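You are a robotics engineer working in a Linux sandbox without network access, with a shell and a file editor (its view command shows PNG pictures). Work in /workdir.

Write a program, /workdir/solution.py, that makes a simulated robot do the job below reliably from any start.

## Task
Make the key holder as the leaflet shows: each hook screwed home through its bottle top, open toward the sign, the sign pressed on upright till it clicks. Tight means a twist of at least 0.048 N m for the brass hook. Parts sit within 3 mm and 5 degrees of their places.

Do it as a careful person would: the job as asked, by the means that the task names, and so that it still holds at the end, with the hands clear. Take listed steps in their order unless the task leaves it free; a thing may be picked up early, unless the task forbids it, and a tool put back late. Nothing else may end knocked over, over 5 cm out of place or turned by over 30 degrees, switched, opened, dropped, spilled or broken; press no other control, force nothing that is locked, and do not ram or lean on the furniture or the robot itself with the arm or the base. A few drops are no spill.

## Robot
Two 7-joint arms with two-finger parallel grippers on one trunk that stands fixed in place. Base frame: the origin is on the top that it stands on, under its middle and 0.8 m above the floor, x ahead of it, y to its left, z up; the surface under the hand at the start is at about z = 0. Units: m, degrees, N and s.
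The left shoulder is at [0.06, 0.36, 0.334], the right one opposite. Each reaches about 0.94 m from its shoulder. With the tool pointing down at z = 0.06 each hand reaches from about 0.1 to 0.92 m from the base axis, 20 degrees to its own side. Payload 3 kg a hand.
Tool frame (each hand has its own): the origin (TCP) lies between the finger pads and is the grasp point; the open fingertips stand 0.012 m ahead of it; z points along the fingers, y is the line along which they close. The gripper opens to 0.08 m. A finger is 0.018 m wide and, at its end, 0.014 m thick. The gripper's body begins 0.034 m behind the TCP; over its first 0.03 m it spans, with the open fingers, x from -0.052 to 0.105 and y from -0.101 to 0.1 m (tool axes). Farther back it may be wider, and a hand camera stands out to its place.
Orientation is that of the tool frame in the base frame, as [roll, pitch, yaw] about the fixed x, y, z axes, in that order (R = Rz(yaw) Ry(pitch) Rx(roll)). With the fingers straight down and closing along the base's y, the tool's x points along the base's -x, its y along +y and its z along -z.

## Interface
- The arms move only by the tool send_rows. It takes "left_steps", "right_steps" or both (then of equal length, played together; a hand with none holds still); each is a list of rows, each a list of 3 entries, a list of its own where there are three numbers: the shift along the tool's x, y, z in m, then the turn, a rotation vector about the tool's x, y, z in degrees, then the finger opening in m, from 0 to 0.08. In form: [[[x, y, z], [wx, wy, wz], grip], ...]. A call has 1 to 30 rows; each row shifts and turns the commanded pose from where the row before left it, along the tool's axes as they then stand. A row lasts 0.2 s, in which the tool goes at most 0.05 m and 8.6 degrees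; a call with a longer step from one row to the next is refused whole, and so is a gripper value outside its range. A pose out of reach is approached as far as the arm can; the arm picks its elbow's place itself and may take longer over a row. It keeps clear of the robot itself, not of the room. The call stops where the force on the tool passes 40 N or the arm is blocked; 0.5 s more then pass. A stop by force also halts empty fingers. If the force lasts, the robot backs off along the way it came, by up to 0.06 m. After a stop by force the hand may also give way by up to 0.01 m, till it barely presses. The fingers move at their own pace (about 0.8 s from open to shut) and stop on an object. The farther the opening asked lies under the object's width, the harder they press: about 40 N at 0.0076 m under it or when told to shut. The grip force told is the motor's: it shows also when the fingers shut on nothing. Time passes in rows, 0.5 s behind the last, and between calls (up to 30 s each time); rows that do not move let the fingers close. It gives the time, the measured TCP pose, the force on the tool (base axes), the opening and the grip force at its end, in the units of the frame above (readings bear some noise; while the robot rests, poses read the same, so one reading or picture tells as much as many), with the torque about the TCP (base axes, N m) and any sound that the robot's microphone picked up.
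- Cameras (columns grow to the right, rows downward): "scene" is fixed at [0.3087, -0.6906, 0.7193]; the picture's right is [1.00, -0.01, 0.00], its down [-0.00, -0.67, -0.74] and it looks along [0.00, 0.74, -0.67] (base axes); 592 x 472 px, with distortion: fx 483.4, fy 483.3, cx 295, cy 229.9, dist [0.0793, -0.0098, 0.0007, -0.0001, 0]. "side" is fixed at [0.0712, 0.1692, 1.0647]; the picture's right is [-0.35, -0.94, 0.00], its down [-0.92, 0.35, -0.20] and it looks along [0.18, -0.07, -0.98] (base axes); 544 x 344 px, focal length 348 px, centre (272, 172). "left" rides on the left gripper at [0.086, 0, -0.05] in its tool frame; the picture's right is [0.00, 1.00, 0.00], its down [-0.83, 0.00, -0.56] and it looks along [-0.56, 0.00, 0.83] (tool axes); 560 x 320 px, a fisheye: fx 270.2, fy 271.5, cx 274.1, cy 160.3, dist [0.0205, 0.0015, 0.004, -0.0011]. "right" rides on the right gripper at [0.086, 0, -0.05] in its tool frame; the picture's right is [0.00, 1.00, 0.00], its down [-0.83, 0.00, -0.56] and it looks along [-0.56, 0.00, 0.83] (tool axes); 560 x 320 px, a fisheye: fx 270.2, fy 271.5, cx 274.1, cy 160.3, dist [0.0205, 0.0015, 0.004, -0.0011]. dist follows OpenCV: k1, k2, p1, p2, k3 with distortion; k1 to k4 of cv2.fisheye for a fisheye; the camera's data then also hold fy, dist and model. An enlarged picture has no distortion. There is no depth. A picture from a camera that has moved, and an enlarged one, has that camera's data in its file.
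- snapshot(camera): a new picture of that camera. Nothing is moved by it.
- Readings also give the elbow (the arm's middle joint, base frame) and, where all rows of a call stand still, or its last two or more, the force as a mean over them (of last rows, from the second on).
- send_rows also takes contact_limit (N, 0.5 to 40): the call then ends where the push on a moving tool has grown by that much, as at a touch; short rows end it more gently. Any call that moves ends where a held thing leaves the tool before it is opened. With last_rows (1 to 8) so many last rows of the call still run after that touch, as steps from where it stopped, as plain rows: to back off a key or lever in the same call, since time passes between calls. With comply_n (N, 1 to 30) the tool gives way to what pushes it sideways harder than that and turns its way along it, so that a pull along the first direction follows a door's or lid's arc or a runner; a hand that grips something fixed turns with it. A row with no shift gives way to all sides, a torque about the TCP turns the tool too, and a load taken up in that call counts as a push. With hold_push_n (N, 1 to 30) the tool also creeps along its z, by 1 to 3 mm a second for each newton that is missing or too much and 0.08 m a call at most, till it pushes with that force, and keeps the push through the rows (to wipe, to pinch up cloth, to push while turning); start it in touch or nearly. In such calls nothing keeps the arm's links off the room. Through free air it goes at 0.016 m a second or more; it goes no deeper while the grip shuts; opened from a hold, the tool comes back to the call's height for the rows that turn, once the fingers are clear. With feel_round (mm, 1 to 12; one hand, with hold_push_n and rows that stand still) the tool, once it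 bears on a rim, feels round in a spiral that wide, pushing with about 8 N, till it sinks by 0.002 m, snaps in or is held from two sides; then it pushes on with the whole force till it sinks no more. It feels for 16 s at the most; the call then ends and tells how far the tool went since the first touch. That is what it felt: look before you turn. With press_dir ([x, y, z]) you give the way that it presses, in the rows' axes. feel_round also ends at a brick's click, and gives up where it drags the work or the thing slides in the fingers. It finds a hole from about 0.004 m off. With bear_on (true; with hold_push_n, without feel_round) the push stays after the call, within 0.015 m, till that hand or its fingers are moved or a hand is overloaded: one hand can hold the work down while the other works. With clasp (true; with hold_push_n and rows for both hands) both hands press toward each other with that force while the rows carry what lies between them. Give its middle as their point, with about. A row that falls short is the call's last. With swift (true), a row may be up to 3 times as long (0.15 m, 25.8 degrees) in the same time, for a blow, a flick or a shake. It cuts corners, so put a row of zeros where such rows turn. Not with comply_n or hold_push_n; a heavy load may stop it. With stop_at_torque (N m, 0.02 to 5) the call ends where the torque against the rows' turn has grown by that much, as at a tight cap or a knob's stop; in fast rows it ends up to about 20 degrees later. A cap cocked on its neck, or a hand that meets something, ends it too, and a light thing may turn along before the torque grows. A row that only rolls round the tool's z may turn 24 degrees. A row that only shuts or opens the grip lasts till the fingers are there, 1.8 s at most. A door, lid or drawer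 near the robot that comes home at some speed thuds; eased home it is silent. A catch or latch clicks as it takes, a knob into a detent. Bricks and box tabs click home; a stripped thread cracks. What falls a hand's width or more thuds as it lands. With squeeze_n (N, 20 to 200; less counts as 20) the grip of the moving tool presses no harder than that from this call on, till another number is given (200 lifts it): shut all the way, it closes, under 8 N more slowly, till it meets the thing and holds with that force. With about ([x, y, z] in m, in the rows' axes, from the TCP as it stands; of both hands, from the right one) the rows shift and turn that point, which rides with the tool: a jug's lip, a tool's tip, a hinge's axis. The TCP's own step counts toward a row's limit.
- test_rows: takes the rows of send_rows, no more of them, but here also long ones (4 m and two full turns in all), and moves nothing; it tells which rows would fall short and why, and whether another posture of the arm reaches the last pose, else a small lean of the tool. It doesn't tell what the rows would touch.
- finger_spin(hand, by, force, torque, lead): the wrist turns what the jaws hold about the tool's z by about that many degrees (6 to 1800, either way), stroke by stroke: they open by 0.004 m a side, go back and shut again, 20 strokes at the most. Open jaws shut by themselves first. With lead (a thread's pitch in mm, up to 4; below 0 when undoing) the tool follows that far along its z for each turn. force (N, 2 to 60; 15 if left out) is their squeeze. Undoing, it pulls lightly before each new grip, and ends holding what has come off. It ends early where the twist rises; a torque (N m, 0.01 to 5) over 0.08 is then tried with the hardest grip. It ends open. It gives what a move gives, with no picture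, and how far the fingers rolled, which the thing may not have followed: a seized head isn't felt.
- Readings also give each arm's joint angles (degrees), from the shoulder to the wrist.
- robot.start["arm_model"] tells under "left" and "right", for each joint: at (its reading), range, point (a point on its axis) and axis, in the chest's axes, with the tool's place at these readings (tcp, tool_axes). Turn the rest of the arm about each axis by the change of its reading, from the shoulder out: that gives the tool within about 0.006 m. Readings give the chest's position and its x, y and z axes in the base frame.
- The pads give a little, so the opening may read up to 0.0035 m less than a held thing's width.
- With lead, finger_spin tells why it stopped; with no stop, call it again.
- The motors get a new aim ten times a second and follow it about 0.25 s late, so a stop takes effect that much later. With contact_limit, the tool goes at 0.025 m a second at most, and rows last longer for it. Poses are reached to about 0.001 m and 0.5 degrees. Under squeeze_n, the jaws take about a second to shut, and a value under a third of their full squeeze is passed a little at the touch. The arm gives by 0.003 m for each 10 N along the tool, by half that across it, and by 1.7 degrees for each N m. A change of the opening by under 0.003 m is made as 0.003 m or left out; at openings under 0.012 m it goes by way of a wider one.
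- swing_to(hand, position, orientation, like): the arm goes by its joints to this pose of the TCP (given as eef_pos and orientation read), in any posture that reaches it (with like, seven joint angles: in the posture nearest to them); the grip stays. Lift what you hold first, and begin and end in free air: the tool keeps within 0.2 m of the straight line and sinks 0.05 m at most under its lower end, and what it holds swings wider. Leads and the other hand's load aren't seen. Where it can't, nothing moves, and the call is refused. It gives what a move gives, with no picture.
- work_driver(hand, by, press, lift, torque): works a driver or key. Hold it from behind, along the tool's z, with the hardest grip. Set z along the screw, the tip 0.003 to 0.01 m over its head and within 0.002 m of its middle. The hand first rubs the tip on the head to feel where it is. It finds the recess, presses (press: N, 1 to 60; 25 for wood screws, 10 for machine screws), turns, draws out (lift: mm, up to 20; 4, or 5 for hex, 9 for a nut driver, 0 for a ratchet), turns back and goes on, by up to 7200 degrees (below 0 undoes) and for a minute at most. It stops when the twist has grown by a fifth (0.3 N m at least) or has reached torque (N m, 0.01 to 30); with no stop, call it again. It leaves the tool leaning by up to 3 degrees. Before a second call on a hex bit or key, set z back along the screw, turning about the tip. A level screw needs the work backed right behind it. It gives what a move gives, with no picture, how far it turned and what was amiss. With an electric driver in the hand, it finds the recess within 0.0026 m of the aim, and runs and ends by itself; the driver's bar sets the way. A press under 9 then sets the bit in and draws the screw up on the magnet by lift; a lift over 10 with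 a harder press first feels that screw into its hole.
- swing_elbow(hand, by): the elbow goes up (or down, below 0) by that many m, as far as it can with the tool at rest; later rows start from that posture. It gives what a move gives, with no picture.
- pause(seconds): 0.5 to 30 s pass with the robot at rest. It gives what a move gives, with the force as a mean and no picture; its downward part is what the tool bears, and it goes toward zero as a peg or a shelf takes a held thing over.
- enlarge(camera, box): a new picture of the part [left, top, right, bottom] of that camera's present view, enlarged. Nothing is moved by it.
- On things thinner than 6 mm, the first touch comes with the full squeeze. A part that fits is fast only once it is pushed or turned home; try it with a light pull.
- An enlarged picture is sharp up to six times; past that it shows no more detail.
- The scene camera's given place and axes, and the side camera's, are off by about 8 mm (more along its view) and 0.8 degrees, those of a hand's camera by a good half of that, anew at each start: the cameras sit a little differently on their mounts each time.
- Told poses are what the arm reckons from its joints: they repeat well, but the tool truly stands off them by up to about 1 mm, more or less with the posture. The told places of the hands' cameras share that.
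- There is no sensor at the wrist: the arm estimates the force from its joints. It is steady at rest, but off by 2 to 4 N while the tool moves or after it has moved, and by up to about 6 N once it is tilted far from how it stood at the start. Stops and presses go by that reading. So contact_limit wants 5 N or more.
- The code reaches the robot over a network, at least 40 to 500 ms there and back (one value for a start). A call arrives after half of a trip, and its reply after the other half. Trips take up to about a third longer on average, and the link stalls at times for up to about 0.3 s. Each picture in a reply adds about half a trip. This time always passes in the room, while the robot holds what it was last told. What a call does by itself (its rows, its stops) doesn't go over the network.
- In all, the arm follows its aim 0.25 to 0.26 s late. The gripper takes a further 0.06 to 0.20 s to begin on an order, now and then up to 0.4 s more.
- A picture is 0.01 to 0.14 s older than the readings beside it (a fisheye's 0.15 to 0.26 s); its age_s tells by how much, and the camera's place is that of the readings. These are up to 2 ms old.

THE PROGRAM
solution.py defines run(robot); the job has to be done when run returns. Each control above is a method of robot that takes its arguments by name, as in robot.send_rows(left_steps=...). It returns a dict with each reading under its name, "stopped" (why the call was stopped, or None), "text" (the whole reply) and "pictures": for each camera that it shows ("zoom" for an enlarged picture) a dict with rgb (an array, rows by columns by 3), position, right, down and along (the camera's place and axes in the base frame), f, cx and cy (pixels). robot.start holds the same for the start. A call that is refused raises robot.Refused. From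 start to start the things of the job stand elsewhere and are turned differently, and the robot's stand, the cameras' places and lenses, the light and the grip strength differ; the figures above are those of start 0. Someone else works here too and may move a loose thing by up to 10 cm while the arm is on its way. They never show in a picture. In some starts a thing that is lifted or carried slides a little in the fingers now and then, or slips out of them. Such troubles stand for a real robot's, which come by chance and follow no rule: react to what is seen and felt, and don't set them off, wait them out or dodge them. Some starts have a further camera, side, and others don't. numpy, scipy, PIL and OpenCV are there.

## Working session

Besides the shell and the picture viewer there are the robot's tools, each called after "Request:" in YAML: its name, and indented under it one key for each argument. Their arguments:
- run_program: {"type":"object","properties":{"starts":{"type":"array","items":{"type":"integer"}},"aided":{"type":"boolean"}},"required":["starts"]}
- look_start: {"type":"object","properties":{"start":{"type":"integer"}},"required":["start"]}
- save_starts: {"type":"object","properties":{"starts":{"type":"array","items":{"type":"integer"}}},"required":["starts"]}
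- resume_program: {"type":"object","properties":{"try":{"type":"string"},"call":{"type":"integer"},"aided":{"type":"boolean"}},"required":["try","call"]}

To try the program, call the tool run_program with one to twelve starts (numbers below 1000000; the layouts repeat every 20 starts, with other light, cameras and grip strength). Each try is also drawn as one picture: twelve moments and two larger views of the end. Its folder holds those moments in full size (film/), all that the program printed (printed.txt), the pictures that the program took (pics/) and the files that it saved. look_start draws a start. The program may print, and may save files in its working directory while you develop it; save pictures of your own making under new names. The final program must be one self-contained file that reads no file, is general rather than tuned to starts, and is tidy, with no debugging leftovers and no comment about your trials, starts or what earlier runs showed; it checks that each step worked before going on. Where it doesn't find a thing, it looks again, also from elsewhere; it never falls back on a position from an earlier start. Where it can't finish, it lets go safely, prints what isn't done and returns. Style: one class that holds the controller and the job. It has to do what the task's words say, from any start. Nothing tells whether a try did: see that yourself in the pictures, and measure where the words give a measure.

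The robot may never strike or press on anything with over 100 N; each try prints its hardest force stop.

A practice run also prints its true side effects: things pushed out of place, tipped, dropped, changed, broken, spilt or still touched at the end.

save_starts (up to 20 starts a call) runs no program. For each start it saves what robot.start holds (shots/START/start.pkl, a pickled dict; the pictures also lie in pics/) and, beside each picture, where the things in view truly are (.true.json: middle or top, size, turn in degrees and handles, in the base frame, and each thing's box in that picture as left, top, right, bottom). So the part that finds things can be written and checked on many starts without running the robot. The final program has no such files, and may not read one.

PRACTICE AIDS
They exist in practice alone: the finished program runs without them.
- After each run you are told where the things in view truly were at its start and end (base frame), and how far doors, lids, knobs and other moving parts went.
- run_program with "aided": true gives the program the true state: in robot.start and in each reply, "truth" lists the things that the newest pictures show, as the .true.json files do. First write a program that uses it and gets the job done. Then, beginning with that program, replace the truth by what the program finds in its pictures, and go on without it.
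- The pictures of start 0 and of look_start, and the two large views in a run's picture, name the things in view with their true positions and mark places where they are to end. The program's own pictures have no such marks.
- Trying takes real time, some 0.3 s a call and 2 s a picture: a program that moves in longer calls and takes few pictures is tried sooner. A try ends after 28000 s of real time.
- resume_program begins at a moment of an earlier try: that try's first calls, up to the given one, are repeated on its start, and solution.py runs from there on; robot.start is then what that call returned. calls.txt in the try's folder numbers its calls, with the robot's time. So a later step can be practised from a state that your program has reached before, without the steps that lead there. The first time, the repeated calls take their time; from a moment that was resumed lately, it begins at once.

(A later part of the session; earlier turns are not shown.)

```bash
cd /workdir && sed -n 1620,1940p solution.py
```

```text
        under a top is tried a little to each side without leaving the top.
        """
        for aside, height in zip(DIPS, (0.024, *[0.0095] * len(DIPS))):
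            self.settle_at(self.pose(aside + height * UP) @ goal)
            short = self.feel_to(self.pose(aside - OVERRUN * UP) @ goal, 0.002, enough=OVERRUN + 0.002)
            if not 0.003 <= short - OVERRUN < 0.011:
                break
        return 0 < short < OVERRUN + 0.003

    def stand_hook(self, place, find_mouth):
        """Looks at the held hook beside the hole under a place, and lowers it in upright. Returns where it stands."""
        name, place = self.held[0], place.copy()
        aside = self.plaque @ (0, -0.033 * np.sign(self.between(self.plaque, place)[1, 3] or 1), 0.032, 0)
        for nudge in NUDGES:
            self.travel(self.pose(aside[:3]) @ place @ np.linalg.inv(self.held[1]))
            picture = self.measure_held_hook(self.carry(place, self.ring(0.022, -0.078, 8)))
            mouth = find_mouth(picture, name.split()[0])
            place[:2, 3] = mouth[:2]
            goal = place @ self.pose(nudge) @ np.linalg.inv(self.held[1])
            self.parts[name] = place
            self.move(self.raised(goal, 0.032), 0.02)
            if self.dip_hook(goal):
                place[:2, 3] = self.carry(self.measured(self.hand), self.held[1][:3, 3] * (1, 0, 1))[:2]
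                return place
            self.gauge_hook((mouth[2], mouth[2] - TOP_HEIGHT))
            self.move(self.raised(goal, 0.032), 0.005, rest=1)
        raise RuntimeError(f"the {name} doesn't go into its hole")

    def rack_hook(self):
        """Stands the held hook in the rack again, open either way."""
        name, in_hand, _ = self.held
        places = [self.rack_place(name.split()[0]) @ self.pose(turn=turn * UP) for turn in (0, 180)]
        tools = [self.raised(place, 0.032) @ np.linalg.inv(in_hand) for place in places]
        way = self.first_in_reach([(self.strain(self.hand, tool), self.hand, [tool], place)
                                   for tool, place in zip(tools, places)])
        if way is None:
            raise RuntimeError(f"the hand can't bring the {name} to the rack")
        self.let_go(self.stand_hook(way[3], self.rack_hole))

    def start_hook(self, colour):
        """Sets the held hook through its top into the pilot hole, open toward the sign, and starts its thread."""
        name, place = self.held[0], self.stand_hook(self.hook_place(colour), self.top_hole)
        # From here on the thread bites: drawn up again, the hook would take the plaque with it.
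        tool, self.held = self.aim[self.hand], None
        self.follow([place @ self.pose(turn=-angle * UP) @ self.between(place, tool)
                     for angle in np.linspace(0, 180 + PAST_HOME, 24)[1:]])
        self.parts[name] = place @ self.pose(turn=-(180 + PAST_HOME) * UP)

    def roll(self, angle):
        """Rows that roll the tool about its own axis."""
        count = int(abs(angle) // 23) + 1
        return [[[0, 0, 0], [0, 0, angle / count], self.opening[self.hand]]] * count

    def twist(self, angle):
        """Turns the gripped hook on by an angle. Tells whether it came to its stop, which forces the fingers apart.

        The torque that the arm reckons can mimic that stop, so a few degrees more are tried after each.
        """
        loose, end = self.width(), self.heading_of(self.aim[self.hand]) - angle

        def left():
            return self.wrapped(self.heading_of(self.aim[self.hand]) - end, 90)

        while left() > 1:
            if self.send(self.roll(left()), stop_at_torque=0.3):
                self.send(self.roll(min(left(), 5)))
            if self.width() > loose + 0.7 * MM:
                return True
        return False

    def screw_home(self, name, turn):
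        """Turns a started hook by half turns till it stops. Tells whether it stopped."""
        home = self.pose(self.parts[name][:3, 3], self.heading_of(self.plaque) * UP)
        end = self.hook_grip(self.raised(home, -MM), turn - 180 - PAST_HOME)
        angle = (self.heading_of(self.between(home, self.parts[name])) + PAST_HOME - 2) % 180 + 2
        self.set_opening(CLEAR_OF_LOOP)
        self.settle_at(end)
        for _ in range(HALF_TURNS + 2):
            self.opening[self.hand] = CLEAR_OF_LOOP
            still = [[0, 0, 0], [0, 0, 0]]
            self.send([still + [CLEAR_OF_LOOP]] + self.rows([end]) + self.roll(-angle) + [still + [0.016]] * 2)
            self.grip_hook(name, 20)
            if self.twist(angle):
                self.parts[name] = self.raised(home, HOOK_HOME - home[2, 3] + self.plaque[2, 3])
                return True
            angle = 180
        return False

    def fix_hook(self, name):
        """One go at screwing a hook home through its top. Tells whether it is tight and seen to face the sign."""
        colour = name.split()[0]
        started = self.near_seat(colour, self.parts[name])
        turn = self.come_to_hook(name, started) if self.tilt_of(self.parts[name]) < 1 else None
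        if turn is None:
            self.retrieve_hook(name)
            return False
        if not started:
            grip = self.hook_grip(self.parts[name], turn)
            self.take_hook(name, grip)
            self.move(self.raised(grip, 0.04), 0.005)
            self.start_hook(colour)
        tight = self.screw_home(name, turn)
        self.set_opening(0.04)
        self.move(self.raised(self.aim[self.hand], 0.035), 0.02)
        seen = self.measure_hook(name, self.hook_grip(self.hook_place(colour), turn - 100))
        return seen and tight and abs(self.heading_of(self.between(self.plaque, self.parts[name]))) < 4

    # ---- A hook that has fallen ----

    def trace_closely(self, name, guess, hands, enough):
        """Looks from two sides at a hook that may lie in any pose near a guess. Tells whether enough of it shows."""
        middle, views, pictures = self.carry(guess, HOOK_TIP / 2), [], []
        obstacles, others, points = self.obstacles(), self.obstacles(but=name), self.body(0.08)
        for hand in hands:
            for distance, heading, lean in self.combinations((0.22, 0.28), range(0, 360, 30), range(-25, 56, 16)):
                tool = self.viewpoint(hand, middle, distance, heading, lean)
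                eye = tool @ self.mount[hand]
                if self.room(tool, points, obstacles) > 0.016:
                    hidden = self.room(eye, np.outer(np.arange(0, distance - 0.03, 0.01), UP), others) < 0.01
                    cost = self.strain(hand, tool) + hidden + 4 * distance - abs(eye[:3, 2] @ guess[:3, 1])
                    views.append((cost, hand, tool, eye[:3, 2]))
        for _ in range(2):
            earlier = pictures[0]['eye'][:3, 2] if pictures else np.zeros(3)
            way = self.first_in_reach([(cost + self.effort(hand, tool) + 12 * max(0.0, along @ earlier - 0.72), hand,
                                        [tool]) for cost, hand, tool, along in views])
            if way is None:
                return False
            self.travel(way[2][0], 0.08)
            pictures.append(self.photo(self.carry(guess, self.filled((-0.04, 0.04, -0.02, 0.02, -0.11, 0.02), 1))))
        pose, score = self.trace_hook(name, pictures, guess[None], 10)
        if score > enough:
            self.parts[name] = pose
        return score > enough

    def loop_grasps(self, name):
        obstacles, points = self.obstacles(but=name), self.body(HOOK_GAP)
        return [way for turn in (0, 180)
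                for way in self.approaches(self.hook_grip(self.parts[name], turn), points, obstacles)]

    @staticmethod
    def loop_stands_out(in_hand):
        """Whether the other hand can get at the top of the loop of a hook that is held so."""
        return abs(in_hand[0, 3]) > 0.052 and -0.015 < in_hand[2, 3] < 0.055

    def pinches(self, name):
        """The ways to pinch a lying hook from above, best by its thread, each with the pose that this turns it to."""
        hook, ways = self.parts[name], []
        obstacles, points = self.obstacles(but=name), self.body(HOOK_GAP)
        stretches = [(HOOK_TIP, HOOK_TIP + 0.014 * UP, 0), (WIRE[-1], WIRE[-2], 1)]
        for first, last, bother in stretches + [(first, last, 2) for first, last in zip(WIRE[:9], WIRE[1:])]:
            along, askew = hook[:3, :3] @ (first - last), (0, -20, 20) if bother < 2 else (0,)
            heading = np.degrees(np.arctan2(along[1], along[0]))
            for end, skew, lean, roll in self.combinations((0, 180), askew, LEANS, askew):
                pinch = self.downward(self.carry(hook, (first + last) / 2), heading + end + skew, lean)
                pinch = pinch @ self.pose(turn=(roll, 0, 0))
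                lying, wire = self.between(pinch, hook), along @ pinch[:3, :3] / np.linalg.norm(along)
                if self.carry(lying, WIRE)[:, 2].min() < -0.045:
                    continue
                square = pinch @ self.pose(turn=self.swing(wire * (1, 0, 1), wire)) @ lying
                awkward = bother + abs(lean) / 45 + (abs(skew) + abs(roll)) / 20 + end / 120
                for depth in (8, 6, 4.5, 3, 1.5, 0.3, -1):
                    tool = self.backed(pinch, FINGERTIP + 0.009 * abs(wire[2] / wire[0]) - depth * MM)
                    doubt = 2 * max(0.0, 4.5 - depth) + 4 * (not self.loop_stands_out(self.between(tool, square)))
                    found = [(cost + awkward + doubt, hand, [poses[0], self.backed(tool, -2 * MM)], square)
                             for cost, hand, poses in self.approaches(tool, points, obstacles)]
                    if found:
                        ways += found
                        break
        return ways

    def retrieve_hook(self, name):
        """Finds a hook that isn't where it stood and picks it up, by the top of its loop if that stands up."""
        for picture in self.overviews():
            guess, score = self.trace_hook(name, [picture], self.lying_hooks(name, picture), 5)
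            if score > 0.55 and self.trace_closely(name, guess, SIDE, 0.68):
                break
        else:
            raise RuntimeError(f'the {name} is nowhere in sight')
        hook = self.parts[name]
        if self.tilt_of(hook) < 5:
            self.parts[name] = self.pose(hook[:3, 3], self.heading_of(hook) * UP)
            return
        way = self.first_in_reach([(*way, hook) for way in self.loop_grasps(name)] + self.pinches(name))
        if way is None:
            raise RuntimeError(f'no hand can get at the {name}')
        _, _, (above, *_, grip), self.parts[name] = way
        self.travel(above, HOOK_GAP)
        self.take_hook(name, grip)
        self.move(above, 0.008)

    def hand_over(self):
        """Holds out a hook by its shank, has the other hand take it by the loop, and lets go."""
        name, in_hand, _ = self.held
        giver, taker, ways = self.hand, OTHER[self.hand], []
        obstacles, points = self.obstacles(), self.body(HOOK_GAP)
        for aside, tilt, roll in self.combinations(range(-40, 41, 20), (30, 45, 60), range(0, 360, 15)):
            hook = (self.pose(HANDING_OVER, (90 * SIDE[taker] + aside) * UP) @ self.pose(turn=(0, tilt, 0))
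                    @ self.pose(turn=roll * UP))
            tool = hook @ np.linalg.inv(in_hand)
            if tool[2, 2] < -0.3 and tool[1, 2] * SIDE[taker] > 0.2 and self.room(tool, points, obstacles) > 0.016:
                taking = min(self.strain(taker, self.hook_grip(hook, turn)) for turn in (0, 180))
                cost = self.strain(giver, tool) + taking + (abs(aside) + abs(tilt - 45) + self.tilt_of(tool) / 2) / 60
                ways.append((cost, giver, [tool]))
        way = self.first_in_reach(ways)
        if way is None:
            raise RuntimeError(f"the hand can't hold out the {name}")
        self.travel(way[2][0])
        self.parts[name] = self.aim[giver] @ in_hand
        self.switch_to(taker)
        if not self.trace_closely(name, self.parts[name], [taker], 0.5):
            raise RuntimeError(f"the {name} doesn't show in the other hand")
        way = self.first_in_reach([way for way in self.loop_grasps(name) if way[1] == taker])
        if way is None:
            raise RuntimeError(f"the other hand can't take the {name}")
        self.travel(way[2][0], HOOK_GAP)
        self.take_hook(name, way[2][2])
        self.switch_to(giver)
        self.let_go(self.parts[name])

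    # ---- The job ----

    @staticmethod
    def note(trouble):
        print(f'A step went wrong: {trouble}')

    def tried(self, step, *arguments):
        """Runs a step. Tells whether it worked."""
        try:
            return step(*arguments)
        except (RuntimeError, self.robot.Refused) as trouble:
            self.note(trouble)
            return False

    def go_on_with_holder(self):
        """Where the waiting hand holds a part, parks the empty one and makes the holder the working hand."""
        if self.held_aside:
            holder = OTHER[self.hand]
            self.park()
            self.switch_to(holder)

    def put_away(self):
        """Sets the held part where it can be taken anew: a hook in the rack, another part on a free place."""
        self.go_on_with_holder()
        name, in_hand, _ = self.held
        if not name.endswith('hook'):
            self.put_down()
        elif self.tilt_of(in_hand) < 20:
            self.rack_hook()
        elif self.loop_stands_out(in_hand):
            self.hand_over()
            self.go_on_with_holder()
            self.rack_hook()
        else:
            self.let_down()

    def let_down(self):
        """Lowers the held part onto an end of the board, as flat as the hand can, and lets go."""
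        self.go_on_with_holder()
        name, in_hand, _ = self.held
        obstacles, points, ways = self.obstacles(), self.body(GAP, self.held), []
        middle = self.carry(in_hand, HOOK_TIP / 2 * name.endswith('hook'))
        for y, heading, lean in self.combinations((-0.275, 0.275), range(0, 360, 30), LEANS):
            tool = self.downward((0, 0, 0), heading, lean)
            turned, lowest = self.carry(tool, middle), self.carry(tool, points)[:, 2].min()
            tool[:3, 3] = self.carry(self.plaque, (0.03, y, BOARD[5] + 0.004)) - (*turned[:2], lowest)
            ways += [(cost + 100 * (turned[2] - lowest), hand, poses)
                     for cost, hand, poses in self.approaches(tool, points, obstacles, True) if hand == self.hand]
        way = self.first_in_reach(ways)
        if way is None:
            raise RuntimeError(f'there is no room to let go of the {self.title(name)}')
        self.travel(way[2][1])
        self.feel_to(way[2][2], 0.002, enough=0.004)
        self.let_go(self.aim[self.hand] @ in_hand)

    def attempt(self, step, *arguments):
        """One go at a step, once the arms are free to move and the hands empty and open. Tells whether it worked."""
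        if self.cramped:
            self.tried(self.ease_out)
        for way in (self.put_away, self.put_away, self.let_down):
            if self.held or self.held_aside:
                self.tried(way)
        if self.held or self.held_aside:
            return False
        if self.hand and self.opening[self.hand] == 0:
            self.tried(self.set_opening, GAP)
        if self.hand and self.upper_arm_roll() > 35:
            self.tried(self.park)
        return self.tried(step, *arguments)

    def run(self):
        """Does the leaflet's steps in their order, going back to one that has come undone.

        A part that has had several goes in vain waits till the others of its step have had theirs.
        """
        steps = [(self.seat_top, list(TOPS)), (self.mount_sign, ['sign']),
                 (self.fix_hook, [colour + ' hook' for colour in TOPS])]
        goes = {name: 0 for _, names in steps for name in names}
        if any(self.attempt(self.survey) for _ in range(3)):
            while len(self.done) < len(goes):
                step, names = next((step, names) for step, names in steps if not self.done.issuperset(names))
                name = min((name for name in names if name not in self.done), key=lambda name: goes[name] // IN_A_ROW)
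                if goes[name] == GOES:
                    break
                goes[name] += 1
                if self.attempt(step, name):
                    self.done.add(name)
                    self.refusals = []
        clear = any(self.attempt(self.park) for _ in range(3))
        undone = [f'the {self.title(name)} is not in place' for name in goes if name not in self.done]
        undone += [] if clear else ['the hands are not clear']
        print('Not done: ' + '; '.join(undone) + '.' if undone else 'The key holder is made.')


def run(robot):
    KeyHolder(robot).run()
```

```bash
cd /workdir && diff <(sed -n '/def straighten/,/def use/p' tmp/solution_066_clean.py) <(sed -n '/def straighten/,/def use/p' solution.py); cat runs/073_start160/calls.txt | sed -n 36,56p | cut -c1-200; ls runs | tail -15
```

```text
1,6c1,5
<     def straighten(self):
<         """Brings the elbow of the parked arm up again: swung aside, it stays so and gets in the other arm's way."""
<         hand = self.hand
<         self.reading.update(self.robot.swing_to(hand=hand, position=self.reading[hand + '_eef_pos'],
<                                                 orientation=self.reading[hand + '_orientation'], like=PARK_JOINTS))
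<         self.aim[hand] = self.measured(hand)
---
>     def straighten(self, place):
>         """Takes the arm by its joints to its waiting posture, elbow up: swung aside, that is in the other arm's way."""
>         self.reading.update(self.robot.swing_to(hand=self.hand, position=place, orientation=[180, 0, 180],
>                                                 like=PARK_JOINTS))
>         self.aim[self.hand], self.cramped = self.measured(self.hand), False
10,11c9,17
<             place = self.shoulder[self.hand] + (PARK_OUT, PARK_ASIDE * SIDE[self.hand], 0)
<             self.travel(self.downward((*place[:2], PARK_HEIGHT), 180))
---
>             x, y, _ = self.shoulder[self.hand].tolist()
>             place = [x + PARK_OUT, y + PARK_ASIDE * SIDE[self.hand], PARK_HEIGHT]
>             try:
>                 self.travel(self.downward(place, 180))
>             except RuntimeError:
>                 # A wound-up wrist can't follow the route, but high over the work there is room to unwind it.
>                 if not self.cramped or self.aim[self.hand][2, 3] < SWING_HEIGHT:
>                     raise
>                 self.straighten(place)
13c19
<                 self.tried(self.straighten)
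---
>                 self.tried(self.straighten, place)
36 72.2 s test_rows
37 73.4 s send_rows
38 74.7 s send_rows
39 76.1 s send_rows
40 77.1 s send_rows
41 79.0 s send_rows
42 80.2 s send_rows
43 81.2 s send_rows
44 87.7 s send_rows
45 88.2 s test_rows
46 92.6 s send_rows
47 92.8 s test_rows
48 96.8 s send_rows
49 96.9 s snapshot
50 97.2 s test_rows
51 98.3 s send_rows
52 99.7 s send_rows
53 100.7 s send_rows
54 102.7 s send_rows
55 103.7 s send_rows
56 105.2 s send_rows
070_start163
070_start168
070_start171
070_start172
070_start174
070_start178
070_start179
071_start160
072_start171
073_start160
073_start161
073_start165
073_start171
073_start176
073_start177
```

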